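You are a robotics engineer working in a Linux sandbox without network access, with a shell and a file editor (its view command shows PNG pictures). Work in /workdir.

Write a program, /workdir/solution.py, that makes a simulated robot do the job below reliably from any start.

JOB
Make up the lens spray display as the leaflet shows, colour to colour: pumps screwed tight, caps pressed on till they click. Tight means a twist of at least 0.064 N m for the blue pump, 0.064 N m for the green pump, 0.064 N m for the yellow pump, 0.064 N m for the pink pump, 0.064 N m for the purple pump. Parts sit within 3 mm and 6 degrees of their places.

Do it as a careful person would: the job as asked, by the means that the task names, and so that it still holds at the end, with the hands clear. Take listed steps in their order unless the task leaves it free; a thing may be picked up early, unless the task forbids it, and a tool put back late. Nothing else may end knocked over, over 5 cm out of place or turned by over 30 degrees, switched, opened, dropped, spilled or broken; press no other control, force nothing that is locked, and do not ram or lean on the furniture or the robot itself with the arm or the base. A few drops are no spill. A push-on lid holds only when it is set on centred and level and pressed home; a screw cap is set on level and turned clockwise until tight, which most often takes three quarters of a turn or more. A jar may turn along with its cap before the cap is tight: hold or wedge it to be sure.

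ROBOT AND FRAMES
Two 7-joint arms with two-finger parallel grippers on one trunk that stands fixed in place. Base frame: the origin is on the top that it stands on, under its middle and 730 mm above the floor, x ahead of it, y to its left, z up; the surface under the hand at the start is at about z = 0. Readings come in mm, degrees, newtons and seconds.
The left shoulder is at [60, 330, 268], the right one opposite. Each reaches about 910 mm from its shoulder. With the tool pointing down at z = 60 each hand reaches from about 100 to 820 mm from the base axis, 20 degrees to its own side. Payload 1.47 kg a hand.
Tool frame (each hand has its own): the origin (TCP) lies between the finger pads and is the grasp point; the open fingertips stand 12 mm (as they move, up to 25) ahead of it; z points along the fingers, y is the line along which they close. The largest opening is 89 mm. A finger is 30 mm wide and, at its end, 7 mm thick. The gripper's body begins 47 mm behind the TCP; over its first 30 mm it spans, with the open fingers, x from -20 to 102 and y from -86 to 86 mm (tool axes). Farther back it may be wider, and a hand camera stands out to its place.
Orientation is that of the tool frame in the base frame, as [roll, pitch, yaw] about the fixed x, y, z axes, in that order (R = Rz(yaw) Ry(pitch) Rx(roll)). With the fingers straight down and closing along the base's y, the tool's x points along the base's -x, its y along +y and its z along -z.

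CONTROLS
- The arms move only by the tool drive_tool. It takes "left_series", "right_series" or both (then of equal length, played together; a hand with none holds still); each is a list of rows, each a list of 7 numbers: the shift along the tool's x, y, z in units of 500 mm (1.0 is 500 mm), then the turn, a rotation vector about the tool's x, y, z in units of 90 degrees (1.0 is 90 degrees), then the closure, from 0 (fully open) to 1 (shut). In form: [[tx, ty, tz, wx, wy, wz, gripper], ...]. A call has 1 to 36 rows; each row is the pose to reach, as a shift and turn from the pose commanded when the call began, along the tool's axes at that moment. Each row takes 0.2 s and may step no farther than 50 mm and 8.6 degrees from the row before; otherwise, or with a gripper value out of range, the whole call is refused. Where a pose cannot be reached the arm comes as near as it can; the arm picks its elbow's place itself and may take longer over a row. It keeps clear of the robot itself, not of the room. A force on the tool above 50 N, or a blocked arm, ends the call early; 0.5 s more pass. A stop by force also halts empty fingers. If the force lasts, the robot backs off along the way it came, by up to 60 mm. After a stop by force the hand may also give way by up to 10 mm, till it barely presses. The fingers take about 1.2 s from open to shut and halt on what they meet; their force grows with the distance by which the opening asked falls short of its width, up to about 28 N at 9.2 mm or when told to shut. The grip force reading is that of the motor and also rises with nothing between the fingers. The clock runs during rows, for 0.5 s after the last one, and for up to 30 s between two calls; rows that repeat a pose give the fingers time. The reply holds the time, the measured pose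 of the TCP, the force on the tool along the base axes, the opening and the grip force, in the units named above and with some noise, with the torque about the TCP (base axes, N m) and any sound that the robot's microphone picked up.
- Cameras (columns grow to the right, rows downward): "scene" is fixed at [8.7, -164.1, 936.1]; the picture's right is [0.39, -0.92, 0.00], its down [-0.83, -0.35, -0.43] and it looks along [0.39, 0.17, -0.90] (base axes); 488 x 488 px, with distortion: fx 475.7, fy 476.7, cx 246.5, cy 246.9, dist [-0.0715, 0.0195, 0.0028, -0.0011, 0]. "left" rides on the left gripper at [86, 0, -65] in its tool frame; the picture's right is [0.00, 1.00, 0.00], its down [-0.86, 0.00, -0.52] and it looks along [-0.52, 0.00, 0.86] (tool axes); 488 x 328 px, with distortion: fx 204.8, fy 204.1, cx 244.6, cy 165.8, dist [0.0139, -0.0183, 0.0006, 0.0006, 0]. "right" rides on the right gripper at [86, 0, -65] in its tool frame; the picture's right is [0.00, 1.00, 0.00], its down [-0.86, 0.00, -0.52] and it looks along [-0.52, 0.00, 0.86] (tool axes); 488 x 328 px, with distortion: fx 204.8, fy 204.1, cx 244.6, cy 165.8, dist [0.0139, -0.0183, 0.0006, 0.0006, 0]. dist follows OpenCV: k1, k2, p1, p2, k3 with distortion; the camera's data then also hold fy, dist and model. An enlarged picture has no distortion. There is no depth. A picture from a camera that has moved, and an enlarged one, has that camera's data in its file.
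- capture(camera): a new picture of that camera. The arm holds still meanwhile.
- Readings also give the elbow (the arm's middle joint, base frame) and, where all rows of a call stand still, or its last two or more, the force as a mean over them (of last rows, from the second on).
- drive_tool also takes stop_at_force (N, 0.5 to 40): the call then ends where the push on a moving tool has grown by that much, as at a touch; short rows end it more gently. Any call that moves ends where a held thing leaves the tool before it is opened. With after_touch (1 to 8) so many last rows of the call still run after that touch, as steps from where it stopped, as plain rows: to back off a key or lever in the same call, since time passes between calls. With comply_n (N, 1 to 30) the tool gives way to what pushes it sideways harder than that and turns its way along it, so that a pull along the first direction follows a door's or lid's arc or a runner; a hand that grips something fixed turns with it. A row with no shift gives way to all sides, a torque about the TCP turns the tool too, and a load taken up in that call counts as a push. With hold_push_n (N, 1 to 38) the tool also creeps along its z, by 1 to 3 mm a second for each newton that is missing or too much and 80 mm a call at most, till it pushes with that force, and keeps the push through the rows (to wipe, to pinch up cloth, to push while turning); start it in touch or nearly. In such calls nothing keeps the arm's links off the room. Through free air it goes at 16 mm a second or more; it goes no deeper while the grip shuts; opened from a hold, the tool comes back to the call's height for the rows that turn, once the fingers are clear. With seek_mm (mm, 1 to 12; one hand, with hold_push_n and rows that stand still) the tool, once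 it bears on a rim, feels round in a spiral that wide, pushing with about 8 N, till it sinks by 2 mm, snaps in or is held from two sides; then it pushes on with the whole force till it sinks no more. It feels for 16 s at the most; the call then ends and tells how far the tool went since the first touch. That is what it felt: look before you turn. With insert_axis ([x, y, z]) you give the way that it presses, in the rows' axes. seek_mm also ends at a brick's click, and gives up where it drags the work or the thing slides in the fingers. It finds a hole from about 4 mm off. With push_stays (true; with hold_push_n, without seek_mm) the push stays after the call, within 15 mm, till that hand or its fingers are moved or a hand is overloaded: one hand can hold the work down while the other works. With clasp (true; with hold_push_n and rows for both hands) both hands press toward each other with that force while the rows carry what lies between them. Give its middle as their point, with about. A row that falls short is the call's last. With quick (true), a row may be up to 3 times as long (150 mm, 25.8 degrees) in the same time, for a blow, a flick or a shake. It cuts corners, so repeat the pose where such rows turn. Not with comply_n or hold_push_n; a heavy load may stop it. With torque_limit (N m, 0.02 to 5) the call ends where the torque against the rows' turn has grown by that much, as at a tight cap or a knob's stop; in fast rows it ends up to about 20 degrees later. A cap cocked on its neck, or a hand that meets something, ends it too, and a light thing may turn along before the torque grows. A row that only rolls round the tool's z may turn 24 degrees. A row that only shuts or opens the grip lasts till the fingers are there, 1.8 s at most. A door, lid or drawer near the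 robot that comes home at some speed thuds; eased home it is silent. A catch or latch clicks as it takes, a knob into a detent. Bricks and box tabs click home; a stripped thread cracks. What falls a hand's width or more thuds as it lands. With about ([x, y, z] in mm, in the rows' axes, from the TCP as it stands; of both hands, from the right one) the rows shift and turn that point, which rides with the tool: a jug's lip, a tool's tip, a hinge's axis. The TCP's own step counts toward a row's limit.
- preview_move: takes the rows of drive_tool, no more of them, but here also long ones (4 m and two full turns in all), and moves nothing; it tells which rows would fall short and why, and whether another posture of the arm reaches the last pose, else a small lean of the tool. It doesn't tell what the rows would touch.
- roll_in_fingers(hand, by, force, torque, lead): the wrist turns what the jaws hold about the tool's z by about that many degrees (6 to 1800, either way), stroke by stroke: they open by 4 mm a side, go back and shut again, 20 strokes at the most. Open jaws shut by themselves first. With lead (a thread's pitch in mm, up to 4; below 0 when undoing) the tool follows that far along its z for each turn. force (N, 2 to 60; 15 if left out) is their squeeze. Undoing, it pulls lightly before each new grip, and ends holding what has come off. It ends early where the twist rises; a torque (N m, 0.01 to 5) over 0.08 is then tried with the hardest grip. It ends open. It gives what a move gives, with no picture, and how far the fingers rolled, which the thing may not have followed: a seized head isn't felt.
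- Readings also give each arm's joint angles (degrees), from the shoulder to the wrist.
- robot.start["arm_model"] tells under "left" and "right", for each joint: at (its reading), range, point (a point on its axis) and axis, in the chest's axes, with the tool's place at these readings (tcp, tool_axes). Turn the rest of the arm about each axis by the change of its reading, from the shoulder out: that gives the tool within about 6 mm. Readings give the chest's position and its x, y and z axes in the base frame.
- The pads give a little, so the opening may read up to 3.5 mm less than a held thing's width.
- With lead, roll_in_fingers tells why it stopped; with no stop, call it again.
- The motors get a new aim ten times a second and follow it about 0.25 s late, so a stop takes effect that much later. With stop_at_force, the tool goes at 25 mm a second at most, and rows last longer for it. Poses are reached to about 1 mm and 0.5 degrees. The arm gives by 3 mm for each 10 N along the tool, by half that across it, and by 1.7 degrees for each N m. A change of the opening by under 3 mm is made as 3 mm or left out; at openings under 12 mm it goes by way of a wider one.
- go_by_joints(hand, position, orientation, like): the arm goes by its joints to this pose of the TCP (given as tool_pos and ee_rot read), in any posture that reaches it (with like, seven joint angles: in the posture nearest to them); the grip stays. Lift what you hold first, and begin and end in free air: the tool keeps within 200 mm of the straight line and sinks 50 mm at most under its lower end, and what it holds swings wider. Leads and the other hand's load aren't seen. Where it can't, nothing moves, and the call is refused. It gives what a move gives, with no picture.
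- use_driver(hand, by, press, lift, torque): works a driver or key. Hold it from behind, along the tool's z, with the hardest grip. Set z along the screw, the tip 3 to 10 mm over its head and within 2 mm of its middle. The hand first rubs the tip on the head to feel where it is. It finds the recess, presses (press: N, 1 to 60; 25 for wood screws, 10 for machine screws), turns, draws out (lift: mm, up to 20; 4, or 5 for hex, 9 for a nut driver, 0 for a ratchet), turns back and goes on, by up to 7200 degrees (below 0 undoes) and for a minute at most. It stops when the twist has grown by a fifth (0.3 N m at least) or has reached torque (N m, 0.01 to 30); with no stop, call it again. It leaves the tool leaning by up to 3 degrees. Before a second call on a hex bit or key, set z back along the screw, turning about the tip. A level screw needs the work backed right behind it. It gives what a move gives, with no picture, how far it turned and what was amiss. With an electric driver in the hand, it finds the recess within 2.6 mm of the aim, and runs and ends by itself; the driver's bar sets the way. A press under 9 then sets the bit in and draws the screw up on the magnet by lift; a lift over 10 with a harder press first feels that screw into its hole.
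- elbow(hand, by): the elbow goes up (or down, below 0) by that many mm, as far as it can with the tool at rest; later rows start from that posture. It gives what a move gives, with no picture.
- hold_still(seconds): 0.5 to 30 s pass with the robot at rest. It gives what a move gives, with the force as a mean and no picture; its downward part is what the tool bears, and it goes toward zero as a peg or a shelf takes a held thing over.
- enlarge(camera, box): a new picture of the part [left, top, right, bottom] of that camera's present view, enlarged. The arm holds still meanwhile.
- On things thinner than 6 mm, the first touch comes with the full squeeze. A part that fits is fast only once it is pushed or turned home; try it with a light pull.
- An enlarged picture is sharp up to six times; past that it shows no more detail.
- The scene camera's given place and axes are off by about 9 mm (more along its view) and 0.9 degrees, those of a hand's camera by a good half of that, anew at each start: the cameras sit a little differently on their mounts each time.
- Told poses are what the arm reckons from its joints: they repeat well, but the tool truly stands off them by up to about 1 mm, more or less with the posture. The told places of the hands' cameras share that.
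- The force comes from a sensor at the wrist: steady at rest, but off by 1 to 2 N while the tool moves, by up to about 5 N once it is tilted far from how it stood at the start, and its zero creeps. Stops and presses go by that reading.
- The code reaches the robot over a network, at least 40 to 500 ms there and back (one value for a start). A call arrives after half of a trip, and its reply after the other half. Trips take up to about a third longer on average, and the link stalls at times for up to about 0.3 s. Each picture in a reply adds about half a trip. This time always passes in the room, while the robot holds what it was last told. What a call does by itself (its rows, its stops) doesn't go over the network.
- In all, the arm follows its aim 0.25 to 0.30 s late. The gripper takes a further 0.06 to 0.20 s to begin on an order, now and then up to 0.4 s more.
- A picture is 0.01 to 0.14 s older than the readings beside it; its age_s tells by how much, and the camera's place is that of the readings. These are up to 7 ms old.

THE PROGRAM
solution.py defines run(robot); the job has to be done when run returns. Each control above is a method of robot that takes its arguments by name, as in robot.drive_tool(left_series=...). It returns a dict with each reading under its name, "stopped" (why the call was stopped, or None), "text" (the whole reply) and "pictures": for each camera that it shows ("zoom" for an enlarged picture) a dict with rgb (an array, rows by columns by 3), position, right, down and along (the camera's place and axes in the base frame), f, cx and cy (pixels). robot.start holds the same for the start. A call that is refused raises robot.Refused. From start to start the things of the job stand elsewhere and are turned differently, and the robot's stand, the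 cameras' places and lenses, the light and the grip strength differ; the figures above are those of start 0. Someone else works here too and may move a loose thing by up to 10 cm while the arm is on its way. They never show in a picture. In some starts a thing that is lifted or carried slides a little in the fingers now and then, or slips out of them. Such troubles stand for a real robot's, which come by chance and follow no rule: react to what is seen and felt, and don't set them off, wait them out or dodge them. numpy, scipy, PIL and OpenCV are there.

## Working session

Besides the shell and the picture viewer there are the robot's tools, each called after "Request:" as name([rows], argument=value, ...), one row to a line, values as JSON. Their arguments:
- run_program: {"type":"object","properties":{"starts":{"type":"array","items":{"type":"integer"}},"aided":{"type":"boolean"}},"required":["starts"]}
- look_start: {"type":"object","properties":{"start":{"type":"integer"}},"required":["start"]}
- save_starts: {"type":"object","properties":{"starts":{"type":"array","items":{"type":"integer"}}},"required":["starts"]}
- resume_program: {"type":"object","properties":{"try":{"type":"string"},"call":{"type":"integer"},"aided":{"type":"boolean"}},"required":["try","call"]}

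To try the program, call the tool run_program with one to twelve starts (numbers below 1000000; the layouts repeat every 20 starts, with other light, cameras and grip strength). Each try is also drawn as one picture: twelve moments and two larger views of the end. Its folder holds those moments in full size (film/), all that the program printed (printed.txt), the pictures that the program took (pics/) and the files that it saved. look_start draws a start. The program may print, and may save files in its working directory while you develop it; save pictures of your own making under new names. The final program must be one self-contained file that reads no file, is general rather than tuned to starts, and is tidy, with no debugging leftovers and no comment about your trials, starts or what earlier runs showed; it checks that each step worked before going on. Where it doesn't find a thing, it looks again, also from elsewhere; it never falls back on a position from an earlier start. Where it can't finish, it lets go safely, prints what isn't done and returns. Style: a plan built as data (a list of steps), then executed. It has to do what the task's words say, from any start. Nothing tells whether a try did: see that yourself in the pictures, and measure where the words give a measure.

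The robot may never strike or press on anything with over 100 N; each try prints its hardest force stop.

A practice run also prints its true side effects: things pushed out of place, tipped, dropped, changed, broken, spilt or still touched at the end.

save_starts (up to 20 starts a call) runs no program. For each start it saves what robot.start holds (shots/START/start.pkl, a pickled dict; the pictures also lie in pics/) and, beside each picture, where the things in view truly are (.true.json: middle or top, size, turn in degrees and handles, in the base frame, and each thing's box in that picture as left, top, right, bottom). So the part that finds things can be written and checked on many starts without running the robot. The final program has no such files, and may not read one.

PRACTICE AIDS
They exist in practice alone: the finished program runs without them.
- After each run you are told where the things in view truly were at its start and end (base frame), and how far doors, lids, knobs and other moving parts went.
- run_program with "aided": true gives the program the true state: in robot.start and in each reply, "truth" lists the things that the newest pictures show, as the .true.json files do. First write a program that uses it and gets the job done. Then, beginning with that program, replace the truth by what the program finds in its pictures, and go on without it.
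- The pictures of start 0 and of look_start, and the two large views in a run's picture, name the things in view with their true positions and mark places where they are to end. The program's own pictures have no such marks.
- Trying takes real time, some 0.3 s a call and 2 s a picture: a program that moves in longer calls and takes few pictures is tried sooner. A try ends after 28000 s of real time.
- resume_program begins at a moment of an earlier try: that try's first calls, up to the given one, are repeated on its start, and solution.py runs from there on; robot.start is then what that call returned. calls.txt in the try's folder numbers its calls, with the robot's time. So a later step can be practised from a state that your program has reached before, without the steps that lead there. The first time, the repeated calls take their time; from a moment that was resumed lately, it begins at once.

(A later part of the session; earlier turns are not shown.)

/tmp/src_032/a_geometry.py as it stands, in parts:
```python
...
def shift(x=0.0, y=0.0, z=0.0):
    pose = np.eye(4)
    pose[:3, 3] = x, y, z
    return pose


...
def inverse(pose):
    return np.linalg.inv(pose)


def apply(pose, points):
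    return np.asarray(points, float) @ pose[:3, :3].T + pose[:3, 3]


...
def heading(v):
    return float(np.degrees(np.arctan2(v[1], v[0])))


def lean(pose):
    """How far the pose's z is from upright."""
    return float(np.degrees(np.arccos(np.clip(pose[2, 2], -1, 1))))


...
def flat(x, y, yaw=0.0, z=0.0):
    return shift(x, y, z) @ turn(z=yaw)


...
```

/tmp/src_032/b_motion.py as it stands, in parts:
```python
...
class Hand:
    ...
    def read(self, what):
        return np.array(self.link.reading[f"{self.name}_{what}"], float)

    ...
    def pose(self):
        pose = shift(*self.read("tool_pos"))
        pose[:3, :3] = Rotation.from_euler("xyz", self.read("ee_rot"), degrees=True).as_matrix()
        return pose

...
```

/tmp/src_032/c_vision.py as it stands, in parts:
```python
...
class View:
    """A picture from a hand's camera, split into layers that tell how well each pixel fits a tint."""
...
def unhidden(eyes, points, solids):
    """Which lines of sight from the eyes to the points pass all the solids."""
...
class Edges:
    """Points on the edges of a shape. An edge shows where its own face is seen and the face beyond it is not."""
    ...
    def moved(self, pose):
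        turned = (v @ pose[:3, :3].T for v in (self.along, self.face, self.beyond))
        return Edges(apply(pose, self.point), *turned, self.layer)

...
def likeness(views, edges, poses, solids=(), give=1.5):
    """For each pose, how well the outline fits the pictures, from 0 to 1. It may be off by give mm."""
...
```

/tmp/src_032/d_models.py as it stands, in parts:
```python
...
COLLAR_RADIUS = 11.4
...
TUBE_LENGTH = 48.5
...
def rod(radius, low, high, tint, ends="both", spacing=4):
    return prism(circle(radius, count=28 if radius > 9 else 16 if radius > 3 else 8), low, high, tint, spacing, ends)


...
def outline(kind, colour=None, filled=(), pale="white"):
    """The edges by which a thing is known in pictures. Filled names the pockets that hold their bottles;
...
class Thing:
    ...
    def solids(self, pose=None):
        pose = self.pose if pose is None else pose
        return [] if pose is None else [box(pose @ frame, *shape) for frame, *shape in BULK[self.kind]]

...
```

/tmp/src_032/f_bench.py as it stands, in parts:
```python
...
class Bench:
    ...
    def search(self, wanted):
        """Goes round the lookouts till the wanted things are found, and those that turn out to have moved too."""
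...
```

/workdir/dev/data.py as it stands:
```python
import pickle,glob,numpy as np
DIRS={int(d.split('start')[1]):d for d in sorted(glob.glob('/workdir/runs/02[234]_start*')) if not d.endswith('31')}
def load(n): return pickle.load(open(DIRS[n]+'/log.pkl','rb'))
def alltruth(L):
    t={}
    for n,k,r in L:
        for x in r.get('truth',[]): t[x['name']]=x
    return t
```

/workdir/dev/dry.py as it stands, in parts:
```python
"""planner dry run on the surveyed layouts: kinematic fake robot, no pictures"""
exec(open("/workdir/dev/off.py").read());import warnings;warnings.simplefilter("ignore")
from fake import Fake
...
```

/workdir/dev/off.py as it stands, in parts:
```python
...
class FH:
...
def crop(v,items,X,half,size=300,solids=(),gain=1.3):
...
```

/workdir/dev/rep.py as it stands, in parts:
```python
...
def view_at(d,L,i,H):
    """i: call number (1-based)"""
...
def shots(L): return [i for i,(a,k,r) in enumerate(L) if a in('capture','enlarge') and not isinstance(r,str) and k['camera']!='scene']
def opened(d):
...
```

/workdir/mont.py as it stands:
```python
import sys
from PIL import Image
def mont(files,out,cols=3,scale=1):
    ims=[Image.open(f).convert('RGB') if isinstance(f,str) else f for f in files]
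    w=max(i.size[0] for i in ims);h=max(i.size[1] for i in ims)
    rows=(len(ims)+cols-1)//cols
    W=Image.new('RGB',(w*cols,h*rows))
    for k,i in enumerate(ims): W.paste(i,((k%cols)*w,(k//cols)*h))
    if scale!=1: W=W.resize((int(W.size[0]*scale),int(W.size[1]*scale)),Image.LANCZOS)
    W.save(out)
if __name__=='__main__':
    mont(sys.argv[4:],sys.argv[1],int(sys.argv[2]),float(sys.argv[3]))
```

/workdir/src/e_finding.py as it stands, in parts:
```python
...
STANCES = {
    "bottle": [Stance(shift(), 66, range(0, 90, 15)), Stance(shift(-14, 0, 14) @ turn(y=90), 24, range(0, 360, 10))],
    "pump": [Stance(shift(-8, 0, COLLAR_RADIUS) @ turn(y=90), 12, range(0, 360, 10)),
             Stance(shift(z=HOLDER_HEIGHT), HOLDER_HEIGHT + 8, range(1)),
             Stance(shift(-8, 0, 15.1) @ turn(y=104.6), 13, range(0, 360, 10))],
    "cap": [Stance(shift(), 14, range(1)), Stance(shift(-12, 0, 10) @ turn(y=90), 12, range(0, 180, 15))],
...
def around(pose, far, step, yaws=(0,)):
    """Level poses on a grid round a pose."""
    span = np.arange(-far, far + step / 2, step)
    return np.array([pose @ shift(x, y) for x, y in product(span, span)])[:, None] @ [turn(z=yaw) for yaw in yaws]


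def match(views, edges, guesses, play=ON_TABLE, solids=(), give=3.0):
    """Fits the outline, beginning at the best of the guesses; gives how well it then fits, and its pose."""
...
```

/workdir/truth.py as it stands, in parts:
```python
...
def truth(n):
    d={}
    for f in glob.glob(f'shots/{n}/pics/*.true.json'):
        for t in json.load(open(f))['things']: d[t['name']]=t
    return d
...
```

View /tmp/m.png

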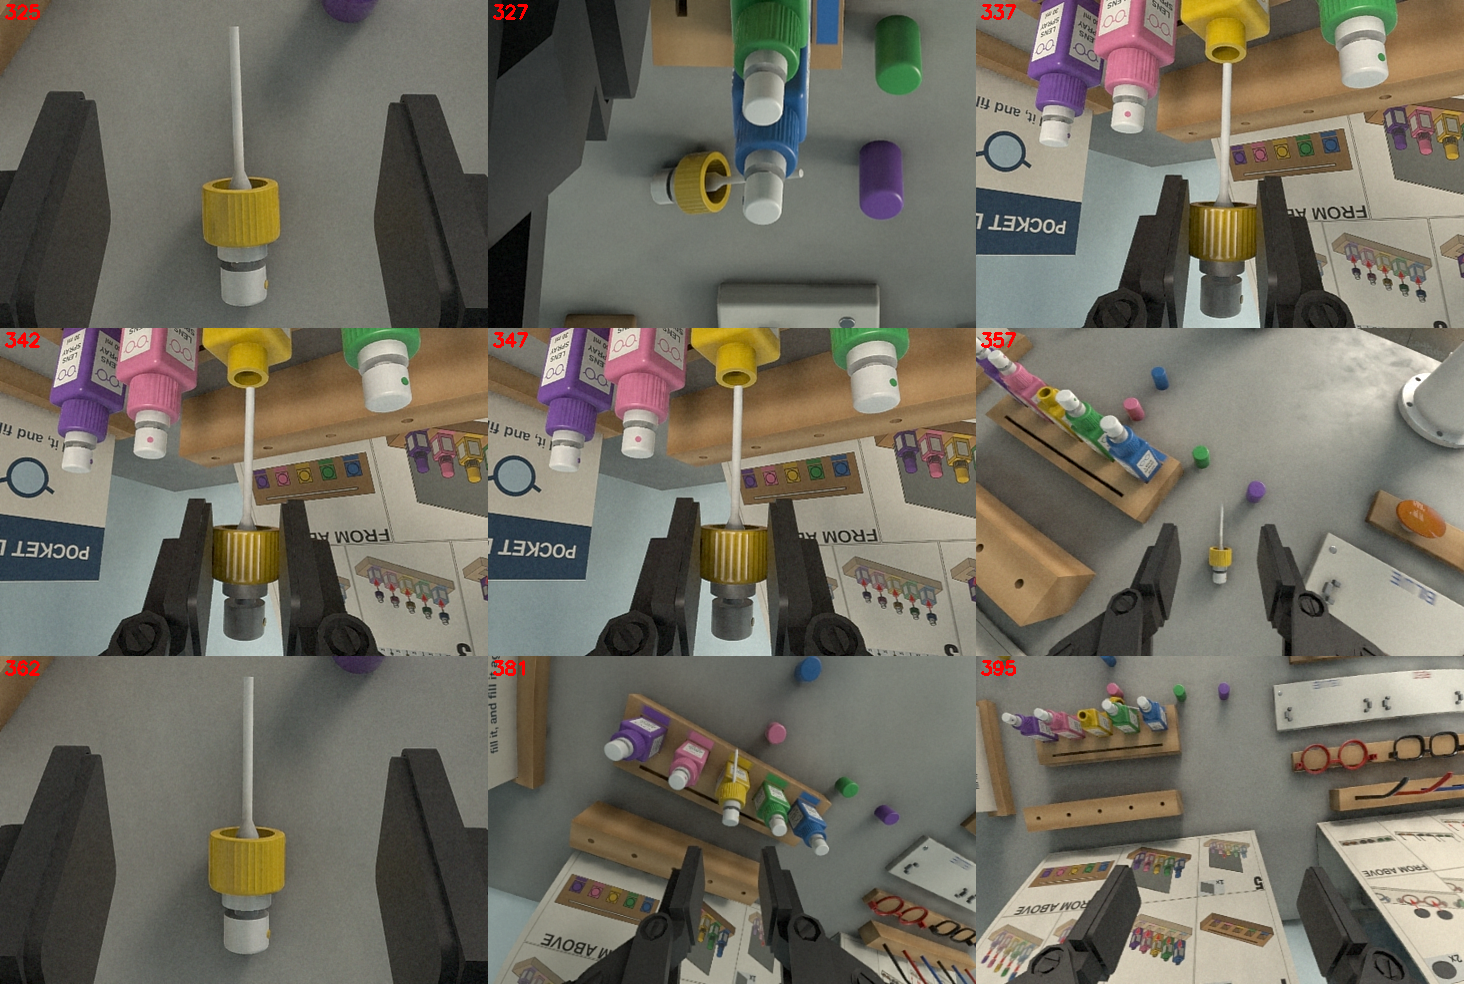

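```bash
cd /workdir; cat > /tmp/s1.py <<'E'
exec(open('/workdir/dev/rep.py').read())
import re,copy
d='033_start77';L,H,blk=opened(d)
ims=[]
for i0,xy in ((324,(390.5,158)),(361,(391.2,158.2))):
    I=[j for j in shots(L) if j>=i0][:4];print(I)
    V=[view_at(d,L,i,H) for i in I]
    for st in (STANCES['pump'][0],STANCES['pump'][2]):
        E=outline('pump','yellow').moved(st.rest)
        G=around(flat(*xy),16,2,range(0,360,5))
        s,p=match(V,E,G,(5,5,0,0,0,5),(),2)
        print(round(lean(st.rest)),round(s,2),(p@st.rest)[:3,3],round(heading(p[:,0])),[round(likeness([v],E,p[None])[0],2) for v in V])
        for v in V[1::2]: ims.append(crop(v,[(E,p)],apply(p@st.rest,(0,0,-7)),52,360))
mont(ims,'/tmp/m.png',4)
E
python3 /tmp/s1.py; grep -h "refind.*pump" runs/033_*/trace.txt | awk '$7==4 {print $6}' | sort -n | tr '\n' ' '
```

```text
[324, 325, 326, 327]
90 0.67 [390.57 157.07  11.4 ] 30 [np.float64(0.79), np.float64(0.84), np.float64(0.13), np.float64(0.4)]
105 0.66 [390.48 156.92  15.1 ] 30 [np.float64(0.63), np.float64(0.72), np.float64(0.15), np.float64(0.56)]
[361, 362, 363, 364]
90 0.66 [391.02 158.3   11.4 ] 29 [np.float64(0.73), np.float64(0.82), np.float64(0.13), np.float64(0.42)]
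105 0.68 [390.86 158.12  15.1 ] 29 [np.float64(0.67), np.float64(0.72), np.float64(0.15), np.float64(0.62)]
0.50 0.51 0.53 0.58 0.58 0.59 0.60 0.60 0.61 0.62 0.62 0.62 0.63 0.63 0.63 0.63 0.64 0.64 0.64 0.64 0.65 0.66 0.66 0.67 0.67 0.67 0.67 0.68 0.68 0.69 0.70 0.70 0.70 0.70 0.71 0.71 0.71 0.72 0.72 0.72 0.74 0.74 0.74 0.74 0.75 0.75 0.75 0.76 0.76 0.76 0.76 0.78 0.79 0.79 0.79 0.80 0.80 0.80 0.81 0.82 0.82 0.83 0.85 0.85 0.95 0.95 0.97 0.97 
```

View /tmp/m.png

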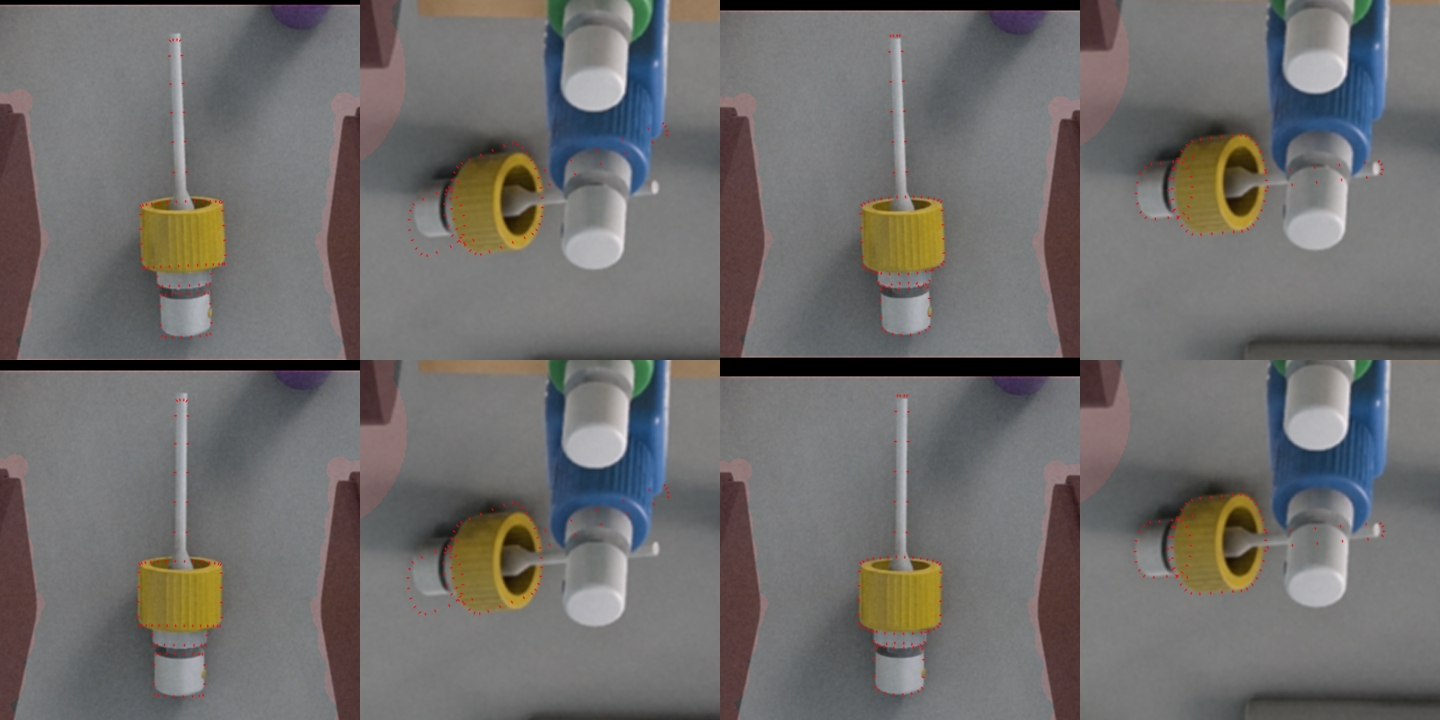

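```bash
cd /workdir; cat > /tmp/s2.py <<'E'
exec(open('/workdir/dev/rep.py').read())
import re,copy
from multiprocessing import Pool
def one(d):
    L,H,blk=opened(d);tr=open(f'/workdir/runs/{d}/trace.txt').read().split('\n');out=[];at=None
    for k,l in enumerate(tr):
        m=re.search(r'TAKE (\w+) pump.* at \[(.*)\]',l)
        if m: at=np.array(m.group(2).split(),float)
        m=re.match(r' *(\d+) .*refind (\w+) pump ([\d.]+) 4 \[([^\]]*)\]',l)
        if m and at is not None and 'LOST' not in l:
            i=int(m.group(1));col=m.group(2)
            if abs(np.array(m.group(4).split(),float)[:3]).max()>10: continue
            V=[view_at(d,L,j,H) for j in range(i-4,i)]
            t=next((v.truth[col+' pump'] for v in V if col+' pump' in v.truth),None)
            P=[]
            for st in (STANCES['pump'][0],STANCES['pump'][2]):
                E=outline('pump',col).moved(st.rest)
                if not P:
                    G=around(flat(*at[:2]),14,2,range(0,360,6));s,p=match(V,E,G,(5,5,0,0,0,5),(),2);g=p
                s,p=match(V,E,around(g,6,2),(5,5,0,0,0,5),(),2);P.append((s,p@st.rest))
            out.append(dict(d=d,i=i,col=col,t=t,P=P,V=[dict(vars(v),hand=dict(vars(v.hand))) for v in V[1::2]]))
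    return out
if __name__=='__main__':
    D=[os.path.basename(x) for x in sorted(glob.glob('/workdir/runs/03[03]_*'))]
    with Pool(4) as p: C=sum(p.map(one,D),[])
    pickle.dump(C,open('/tmp/stance.pkl','wb'));print(len(C))
    for c in C:
        if (c['t'] and c['t']['tilt']>95) or c['P'][1][0]>c['P'][0][0]-.08: print(c['d'],c['i'],c['col'],c['t'] and c['t']['tilt'],[round(s,2) for s,_ in c['P']])
E
nproc; timeout 570 python3 /tmp/s2.py
```

```text
2
137
030_start52 181 yellow 90 [np.float64(0.45), np.float64(0.45)]
030_start52 223 purple 90 [np.float64(0.78), np.float64(0.72)]
030_start52 266 green 90 [np.float64(0.46), np.float64(0.41)]
030_start53 131 blue 90 [np.float64(0.37), np.float64(0.29)]
030_start53 257 pink 90 [np.float64(0.54), np.float64(0.47)]
030_start54 132 blue 90 [np.float64(0.55), np.float64(0.49)]
030_start54 331 pink 90 [np.float64(0.55), np.float64(0.52)]
030_start55 309 green 90 [np.float64(0.47), np.float64(0.48)]
030_start56 410 pink 105 [np.float64(0.48), np.float64(0.57)]
030_start57 218 yellow 90 [np.float64(0.52), np.float64(0.47)]
030_start59 220 yellow 90 [np.float64(0.39), np.float64(0.36)]
030_start60 220 yellow 90 [np.float64(0.54), np.float64(0.55)]
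030_start61 234 pink 90 [np.float64(0.67), np.float64(0.6)]
030_start61 322 blue 105 [np.float64(0.5), np.float64(0.48)]
030_start62 314 pink 90 [np.float64(0.57), np.float64(0.5)]
030_start63 174 green 90 [np.float64(0.78), np.float64(0.72)]
033_start72 228 purple None [np.float64(0.79), np.float64(0.73)]
033_start72 270 green None [np.float64(0.37), np.float64(0.35)]
033_start73 255 pink None [np.float64(0.51), np.float64(0.5)]
033_start75 177 green None [np.float64(0.35), np.float64(0.38)]
033_start75 326 green None [np.float64(0.36), np.float64(0.7)]
033_start76 172 green None [np.float64(0.5), np.float64(0.51)]
033_start76 216 yellow None [np.float64(0.68), np.float64(0.62)]
033_start76 312 pink None [np.float64(0.6), np.float64(0.58)]
033_start77 132 blue None [np.float64(0.52), np.float64(0.48)]
033_start77 328 yellow None [np.float64(0.66), np.float64(0.66)]
033_start77 365 yellow None [np.float64(0.66), np.float64(0.68)]
033_start79 224 yellow None [np.float64(0.58), np.float64(0.53)]
033_start79 313 purple None [np.float64(0.65), np.float64(0.63)]
033_start79 331 purple None [np.float64(0.76), np.float64(0.68)]
033_start80 214 yellow None [np.float64(0.59), np.float64(0.56)]
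033_start80 310 purple None [np.float64(0.55), np.float64(0.57)]
033_start81 218 pink None [np.float64(0.71), np.float64(0.69)]
033_start83 174 green None [np.float64(0.79), np.float64(0.72)]
033_start83 217 yellow None [np.float64(0.41), np.float64(0.4)]
```

```bash
cd /workdir; cat > /tmp/s3.py <<'E'
exec(open('/workdir/dev/off.py').read())
C=pickle.load(open('/tmp/stance.pkl','rb'))
def mk(dv):
    v=View.__new__(View);v.__dict__.update(dv);h=FH('x');h.__dict__.update(dv['hand']);v.hand=h;return v
for c in C: c['V']=[mk(v) for v in c['V']]
TIP={('030_start56',410),('030_start61',322),('033_start77',328),('033_start77',365),('033_start75',326)}
def visible(E,v,P):
    eye=apply(inverse(P),v.pose[:3,3]);ok=unhidden(eye,E.point,Thing('pump').solids(shift()))
    return Edges(*(x[ok] for x in vars(E).values()))
def report(name,f):
    m=np.array([f(c) for c in C]);t=np.array([(c['d'],c['i']) in TIP for c in C])
    o=np.argsort(-m*~t+t*9)[:6]
    print(name,'tipped',m[t],'flat worst',[(C[k]['d'][-2:],C[k]['i'],round(m[k],2)) for k in o],'med',round(np.median(m[~t]),2),flush=True);return m
if __name__=='__main__':
  for nm,ef in (('all',lambda col:outline('pump',col)),
              ('collar',lambda col:rod(COLLAR_RADIUS,0,16,col)),
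              ('tube',lambda col:rod(1.5,-TUBE_LENGTH,-5,'white','low',2)),
              ('col+tube',lambda col:rod(COLLAR_RADIUS,0,16,col)+rod(1.5,-TUBE_LENGTH,-5,'white','low',2))):
    for give in (.5,1):
        for vs in ((0,),(1,),(0,1)):
            def f(c):
                E=ef(c['col']);s=[np.mean([likeness([c['V'][k]],visible(E,c['V'][k],P),P[None],give=give)[0] for k in vs]) for _,P in c['P']];return s[1]-s[0]
            report(f'{nm} {give} {vs}',f)
E
timeout 570 python3 /tmp/s3.py | sed 's/np.float64//g'
```

```text
all 0.5 (0,) tipped [0.15 0.24 0.19 0.29 0.25] flat worst [('80', 310, (0.14)), ('55', 309, (0.11)), ('55', 220, (0.09)), ('83', 217, (0.04)), ('78', 138, (-0.02)), ('79', 313, (-0.05))] med -0.24
all 0.5 (1,) tipped [0.   0.04 0.34 0.18 0.16] flat worst [('62', 216, (0.3)), ('60', 220, (0.19)), ('54', 132, (0.15)), ('54', 331, (0.15)), ('75', 177, (0.15)), ('76', 312, (0.14))] med -0.03
all 0.5 (0, 1) tipped [0.07 0.14 0.26 0.23 0.2 ] flat worst [('80', 310, (0.07)), ('55', 309, (0.05)), ('83', 217, (0.03)), ('62', 216, (0.03)), ('75', 177, (0.0)), ('60', 220, (-0.01))] med -0.16
all 1 (0,) tipped [0.12 0.2  0.22 0.18 0.16] flat worst [('80', 310, (0.13)), ('55', 309, (0.08)), ('83', 217, (0.06)), ('55', 220, (-0.02)), ('77', 132, (-0.02)), ('56', 241, (-0.04))] med -0.14
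all 1 (1,) tipped [ 0.   -0.04  0.37  0.22  0.2 ] flat worst [('62', 216, (0.25)), ('76', 312, (0.18)), ('75', 177, (0.18)), ('52', 181, (0.17)), ('54', 331, (0.16)), ('60', 220, (0.14))] med -0.06
all 1 (0, 1) tipped [0.06 0.08 0.3  0.2  0.18] flat worst [('55', 309, (0.06)), ('80', 310, (0.05)), ('62', 216, (0.05)), ('83', 217, (0.04)), ('52', 181, (0.03)), ('76', 312, (0.03))] med -0.14
collar 0.5 (0,) tipped [0.21 0.35 0.14 0.35 0.28] flat worst [('55', 309, (0.44)), ('79', 313, (0.13)), ('55', 220, (0.13)), ('78', 138, (0.09)), ('80', 310, (0.08)), ('83', 217, (0.05))] med -0.18
collar 0.5 (1,) tipped [0.   0.28 0.21 0.13 0.14] flat worst [('55', 309, (0.33)), ('54', 331, (0.28)), ('74', 320, (0.27)), ('60', 220, (0.26)), ('75', 280, (0.25)), ('82', 135, (0.2))] med 0.0
collar 0.5 (0, 1) tipped [0.11 0.31 0.17 0.24 0.21] flat worst [('55', 309, (0.39)), ('60', 220, (0.08)), ('79', 313, (0.07)), ('74', 320, (0.06)), ('54', 331, (0.06)), ('75', 280, (0.05))] med -0.12
collar 1 (0,) tipped [0.22 0.4  0.12 0.24 0.18] flat worst [('55', 309, (0.56)), ('80', 310, (0.14)), ('78', 138, (0.12)), ('55', 220, (0.12)), ('83', 217, (0.09)), ('54', 132, (0.05))] med -0.06
collar 1 (1,) tipped [0.   0.52 0.19 0.18 0.15] flat worst [('55', 309, (0.47)), ('54', 331, (0.36)), ('60', 220, (0.31)), ('72', 351, (0.27)), ('73', 255, (0.26)), ('62', 216, (0.26))] med 0.0
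collar 1 (0, 1) tipped [0.11 0.46 0.15 0.21 0.16] flat worst [('55', 309, (0.52)), ('80', 310, (0.16)), ('54', 331, (0.16)), ('54', 132, (0.15)), ('60', 220, (0.14)), ('62', 216, (0.13))] med -0.09
tube 0.5 (0,) tipped [-0.02  0.   -0.03 -0.02 -0.04] flat worst [('81', 218, (0.11)), ('74', 135, (0.09)), ('80', 301, (0.07)), ('83', 322, (0.06)), ('61', 234, (0.04)), ('58', 263, (0.04))] med -0.14
tube 0.5 (1,) tipped [0.   0.   0.63 0.36 0.28] flat worst [('76', 312, (0.38)), ('76', 258, (0.36)), ('78', 138, (0.34)), ('75', 177, (0.32)), ('57', 218, (0.3)), ('60', 263, (0.26))] med -0.01
tube 0.5 (0, 1) tipped [-0.01  0.    0.3   0.17  0.12] flat worst [('76', 258, (0.14)), ('75', 177, (0.12)), ('57', 218, (0.11)), ('76', 312, (0.09)), ('61', 234, (0.09)), ('78', 138, (0.08))] med -0.11
tube 1 (0,) tipped [-0.04  0.04 -0.02 -0.   -0.  ] flat worst [('81', 218, (0.04)), ('80', 301, (0.02)), ('83', 217, (0.02)), ('83', 261, (0.02)), ('63', 277, (0.02)), ('61', 234, (0.01))] med -0.16
tube 1 (1,) tipped [0.   0.   0.67 0.35 0.38] flat worst [('76', 312, (0.61)), ('75', 177, (0.43)), ('76', 258, (0.39)), ('78', 138, (0.34)), ('73', 130, (0.32)), ('57', 218, (0.32))] med -0.01
tube 1 (0, 1) tipped [-0.02  0.02  0.32  0.17  0.19] flat worst [('76', 312, (0.22)), ('75', 177, (0.17)), ('76', 258, (0.14)), ('78', 138, (0.1)), ('83', 217, (0.08)), ('52', 181, (0.06))] med -0.13
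col+tube 0.5 (0,) tipped [0.08 0.15 0.04 0.14 0.09] flat worst [('55', 309, (0.12)), ('83', 217, (0.03)), ('79', 313, (0.02)), ('55', 220, (-0.01)), ('80', 310, (-0.02)), ('52', 223, (-0.04))] med -0.17
col+tube 0.5 (1,) tipped [0.   0.28 0.47 0.27 0.22] flat worst [('76', 312, (0.3)), ('76', 258, (0.24)), ('75', 177, (0.23)), ('60', 263, (0.2)), ('52', 181, (0.19)), ('57', 218, (0.17))] med -0.02
col+tube 0.5 (0, 1) tipped [0.04 0.21 0.25 0.21 0.16] flat worst [('75', 177, (0.08)), ('76', 312, (0.07)), ('57', 218, (0.05)), ('83', 217, (0.05)), ('52', 181, (0.03)), ('76', 258, (0.02))] med -0.13
col+tube 1 (0,) tipped [0.07 0.19 0.04 0.11 0.07] flat worst [('55', 309, (0.13)), ('83', 217, (0.04)), ('80', 310, (0.02)), ('79', 313, (-0.01)), ('55', 220, (-0.01)), ('57', 132, (-0.03))] med -0.14
col+tube 1 (1,) tipped [0.   0.52 0.48 0.28 0.29] flat worst [('76', 312, (0.48)), ('75', 177, (0.31)), ('76', 258, (0.28)), ('52', 181, (0.27)), ('62', 216, (0.26)), ('73', 130, (0.22))] med -0.06
col+tube 1 (0, 1) tipped [0.03 0.36 0.26 0.19 0.18] flat worst [('76', 312, (0.19)), ('75', 177, (0.12)), ('52', 181, (0.09)), ('62', 216, (0.08)), ('83', 217, (0.06)), ('76', 216, (0.04))] med -0.13
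```

```bash
cd /workdir; wc -l src/*.py; cat src/e_finding.py
```

```text
   205 src/a_geometry.py
   302 src/b_motion.py
   302 src/c_vision.py
   139 src/d_models.py
   217 src/e_finding.py
   208 src/f_bench.py
   198 src/g_grasps.py
   279 src/h_handling.py
   253 src/i_steps.py
    84 src/j_plan.py
  2187 total


# ---------------------------------------------------------------- finding things

ON_TABLE = (20, 20, 0, 0, 0, 20)


@dataclass
class Stance:
    """A way in which a part can rest: its pose over a spot of the table, the height at which its colour shows,
    and the turns that differ."""
    rest: np.ndarray
    height: float
    yaws: range


STANCES = {
    "bottle": [Stance(shift(), 66, range(0, 90, 15)), Stance(shift(-14, 0, 14) @ turn(y=90), 24, range(0, 360, 10))],
    "pump": [Stance(shift(-8, 0, COLLAR_RADIUS) @ turn(y=90), 12, range(0, 360, 10)),
             Stance(shift(z=HOLDER_HEIGHT), HOLDER_HEIGHT + 8, range(1)),
             Stance(shift(-8, 0, 15.1) @ turn(y=104.6), 13, range(0, 360, 10))],
    "cap": [Stance(shift(), 14, range(1)), Stance(shift(-12, 0, 10) @ turn(y=90), 12, range(0, 180, 15))],
}


def around(pose, far, step, yaws=(0,)):
    """Level poses on a grid round a pose."""
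    span = np.arange(-far, far + step / 2, step)
    return np.array([pose @ shift(x, y) for x, y in product(span, span)])[:, None] @ [turn(z=yaw) for yaw in yaws]


def match(views, edges, guesses, play=ON_TABLE, solids=(), give=3.0):
    """Fits the outline, beginning at the best of the guesses; gives how well it then fits, and its pose."""
    guesses = np.reshape(guesses, (-1, 4, 4))
    rough = [view for view in views if view.wide] or views
    scores = likeness(rough, edges, guesses, solids, give)
    if scores.max() < 0.06:
        return 0.0, guesses[0]
    pose = fit(views, edges, guesses[scores.argmax()], play, (2 * give, give, 2, 1.5), solids)
    return likeness(views, edges, pose[None], solids)[0], pose


def best(matches):
    return max(matches, key=lambda found: found[0], default=(0.0, None))


def calibrate(views):
    """Finds how the cameras sit on the hands, from how they see the block and the open fingers; gives the
    block's pose."""
    edges, seen = outline("block"), []
    guesses = np.reshape([around(spot, 15, 5, (0, 180)) for spot in block_spots(views)], (-1, 4, 4))
    if not len(guesses):
        raise Trouble("the block is not found")
    block = guesses[likeness([view for view in views if view.wide], edges, guesses, give=5).argmax()]
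    for view in views:
        score, pose = match([view], edges, around(block, 20, 5, (-3, 0, 3)), (20, 20, 10, 1.5, 1.5, 20))
        if score > 0.5:
            seen.append((view, *sightings(view, edges, pose, 2)))
    hands = list(dict.fromkeys(view.hand for view in views))
    if any(sum(view.hand is hand for view, *_ in seen) < 2 for hand in hands):
        raise Trouble("the block is not seen well enough")
    play = np.r_[50, 50, 0.2, 0, 0, 50, np.tile((6, 6, 6, 0.6, 0.6, 0.6), len(hands))]
    done = np.zeros(len(play))
    for view in views:
        view.mask(fingers=False)
    for reach in (0, 0, 6, 4, 2, 1.5):
        fingers = [(view, *sightings(view, finger_edges(view.width), view.tool, reach)) for view in views if reach]
        rows = []
        for k, (view, points, planes, spread) in enumerate(seen + fingers):
            on_block = k < len(seen)
            gaps, by_thing, by_camera = misfit(view, block if on_block else view.tool, points, planes)
            slopes = np.hstack([by_thing * on_block] + [by_camera * (hand is view.hand) for hand in hands])
            rows.append((gaps, slopes, np.hypot(spread, 3 if on_block else reach / 8)))
        change = settle(*map(np.concatenate, zip(*rows)), play, done)
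        done, block = done + change, block @ twist(change[:6])
        for hand, step in zip(hands, change[6:].reshape(-1, 6)):
            hand.mount = hand.mount @ twist(step)
    for view in views:
        view.mask()
    return block


def block_spots(views):
    return spots(plan_view(views, "wood", BLOCK_HEIGHT - 8), 260, 80, 4)


def find_block(views, block, solids):
    return best(match(views, block.edges, around(spot, 15, 5, (0, 180)), solids=solids, give=4)
                for spot in block_spots(views))


def find_holder(views):
    plan = plan_view(views, "wood", HOLDER_HEIGHT)
    return best(match(views, outline("holder"), around(spot, 8, 4), give=4) for spot in spots(plan, 270, 44, 3))


def find_card(views):
    """The card in its stand, by the stand's wood or by the card's dark band."""
    guesses = spots(plan_view(views, "wood", 4), 220, 40, 10) + spots(plan_view(views, "navy", 136), 200, 24, 2)
    score, pose = best(match(views, outline("card"), around(spot @ shift(z=3), 24, 8, (-4, 0, 4)),
                             (20, 20, 0, 2, 0, 20), give=4) for spot in guesses)
    if not score:
        return score, pose
    stand_score, pose = match_in_stand(views, pose)
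    return min(score, stand_score), pose


def match_in_stand(views, card):
    """Places the card by its stand, which shows well from every side."""
    ground = flat(*card[:2, 3], heading(card[:, 0]))
    guesses = [ground @ shift(x, y) for x, y in product(range(-24, 25, 3), range(-6, 7, 3))]
    score, stand = match(views, outline("stand"), guesses, solids=Thing("card").solids(card))
    return score, stand @ shift(z=3)


def find_leaflets(views):
    """The leaflets that lean at the back of the table."""
    guesses = around(shift(550, 0), 0, 1, (-94, -90, -86)).reshape(1, -1, 4, 4)
    guesses = (np.array([shift(x, y) for x in range(-120, 130, 10) for y in range(-300, 760, 12)])[:, None] @ guesses)
    guesses = guesses.reshape(-1, 4, 4)
    scores = likeness([view for view in views if view.wide], outline("leaflet"), guesses, give=7)
    found = []
    for _ in range(2):
        score, pose = best(match(views, outline("leaflet"), guesses[k], give=8) for k in np.argsort(-scores)[:6])
        if score > 0.4:
            found.append(pose)
        scores[abs(guesses[:, 1, 3] - pose[1, 3]) < 400] = -1
    return found


def find_clutter(views, known, leaflets):
    """Solids over the wooden racks that are no part of this job. A rack by a leaflet holds tall things."""
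    plan = np.minimum(plan_view(views, "wood", 8), plan_view(views, "wood", 24)) > 0.5
    x, y = np.meshgrid(TABLE_X, TABLE_Y)
    points = np.stack([x, y, np.full(x.shape, 10)], -1)
    plan &= (x > 120) & (y > -380)
    for pose, half, _ in known:
        plan &= (abs(apply(inverse(pose), points)) > half + 22).any(-1)
    plan = cv2.morphologyEx(plan.astype(np.uint8), cv2.MORPH_CLOSE, np.ones((13, 3)))
    racks = [((TABLE_X[c] - 6, TABLE_Y[r] - 6), (TABLE_X[c + w - 1] + 6, TABLE_Y[r + h - 1] + 6))
             for c, r, w, h, area in cv2.connectedComponentsWithStats(plan)[2][1:] if area > 100 and h > 20]
    solids = []
    for (left, near), (right, far) in racks:
        far += 300 * (far > TABLE_Y[-5])
        tall = any(abs(pose[0, 3] - right) < 45 for pose in leaflets)
        solids.append(box(shift(), (left, near, 0), (right, far, HOLDER_HEIGHT if tall else 32)))
        if tall:
            solids.append(box(shift(), (left, near + 20, 0), (right + 20, far, 175)))
    if len(racks) > 1:
        solids.append(box(shift(), (*np.min([low for low, _ in racks], 0), 0), (*np.max([high for _, high in racks], 0), 15)))
    return solids


def find_part(views, part, solids, others):
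    """The best match for a part, away from the other things of its colour."""
    rough = [view for view in views if view.wide] or views
    found = []
    for stance in STANCES[part.kind]:
        if best(found)[0] > 0.6:
            break
        edges = part.edges.moved(stance.rest)
        for spot in spots(plan_view(rough, part.colour, stance.height, solids), 22, 22, 6):
            score, pose = match(views, edges, around(spot, 3, 3, stance.yaws), ON_TABLE, solids, 2.5)
            if not any(inside(other.solids(), apply(pose, (0, 0, stance.height)), 4) for other in others):
                found.append((score, pose @ stance.rest))
            if best(found)[0] > 0.6:
                break
    score, pose = best(found)
    if part.kind == "cap" and score:
        mouths = likeness(views, CAP_MOUTH, np.array([pose, pose @ CAP_FLIPPED]), solids)
        if mouths[1] > mouths[0] + 0.25 * (lean(pose) < 45):
            pose = pose @ CAP_FLIPPED
    return score, pose


def is_lying_pump(thing):
    return thing.kind == "pump" and lean(thing.pose) > 45 and thing.pose[2, 3] < 20


def match_in_place(views, thing, solids):
    """Fits a thing that has moved little, and only over the table. Whether a lying pump has tipped onto its head
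    shows only from two sides."""
    if thing.kind == "card":
        return match_in_stand(views, thing.pose)
    ground = flat(*thing.pose[:2, 3], heading(thing.pose[:, 2]))
    rests = [inverse(ground) @ thing.pose]
    if is_lying_pump(thing) and len({view.hand for view in views}) > 1:
        rests += [shift(8) @ stance.rest for stance in STANCES["pump"] if 5 < abs(lean(stance.rest) - lean(thing.pose)) < 45]
    spin = 0 if thing.kind in ("pump", "cap") and abs(thing.pose[2, 2]) > 0.7 else 5
    found = []
    for k, rest in enumerate(rests):
        score, pose = match(views, thing.edges.moved(rest), around(ground, 6, 2), (5, 5, 0, 0, 0, spin), solids, 2)
        found.append((score - 0.04 * k, pose @ rest))
    return best(found)


def match_in_hand(views, part, tool, grasp, solids):
    """The grasp as it is now. Between the pads a part can slide and tip; that is believed only if it shows clearly."""
    pivot = grasp.copy()
    pivot[:3, 3] = 0, 0, apply(grasp, (0, 0, 18))[2]
    edges, held = part.edges.moved(inverse(pivot)), tool @ inverse(grasp) @ pivot

    def moves(shifts, turns):
        places = np.array([held @ shift(x, 0, z) for x, z in product(shifts, shifts)])
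        return (places[:, None] @ [turn(y=angle) for angle in turns]).reshape(-1, 4, 4)

    same = likeness(views, edges, moves(np.arange(-1, 1.1, 0.5), (-1.5, 0, 1.5)), solids, 0.8).max()
    guesses = moves(np.arange(-9, 9.1, 1.2), range(-21, 22, 3))
    poses = np.array([fit(views, edges, guesses[k], (3, 0.3, 3, 0.4, 6, 0.4), (1.5, 1, 0.7), solids)
                      for k in np.argsort(-likeness(views, edges, guesses, give=0.8))[:5]])
    scores = likeness(views, edges, poses, solids, 0.8)
    slid = scores.max() > max(0.4, same + 0.1)
    return pivot @ inverse(poses[scores.argmax()]) @ tool if slid else grasp


def inside(solids, point, margin=0.0):
    return any((abs(apply(inverse(pose), point)) < half + margin).all() for pose, half, _ in solids)
```

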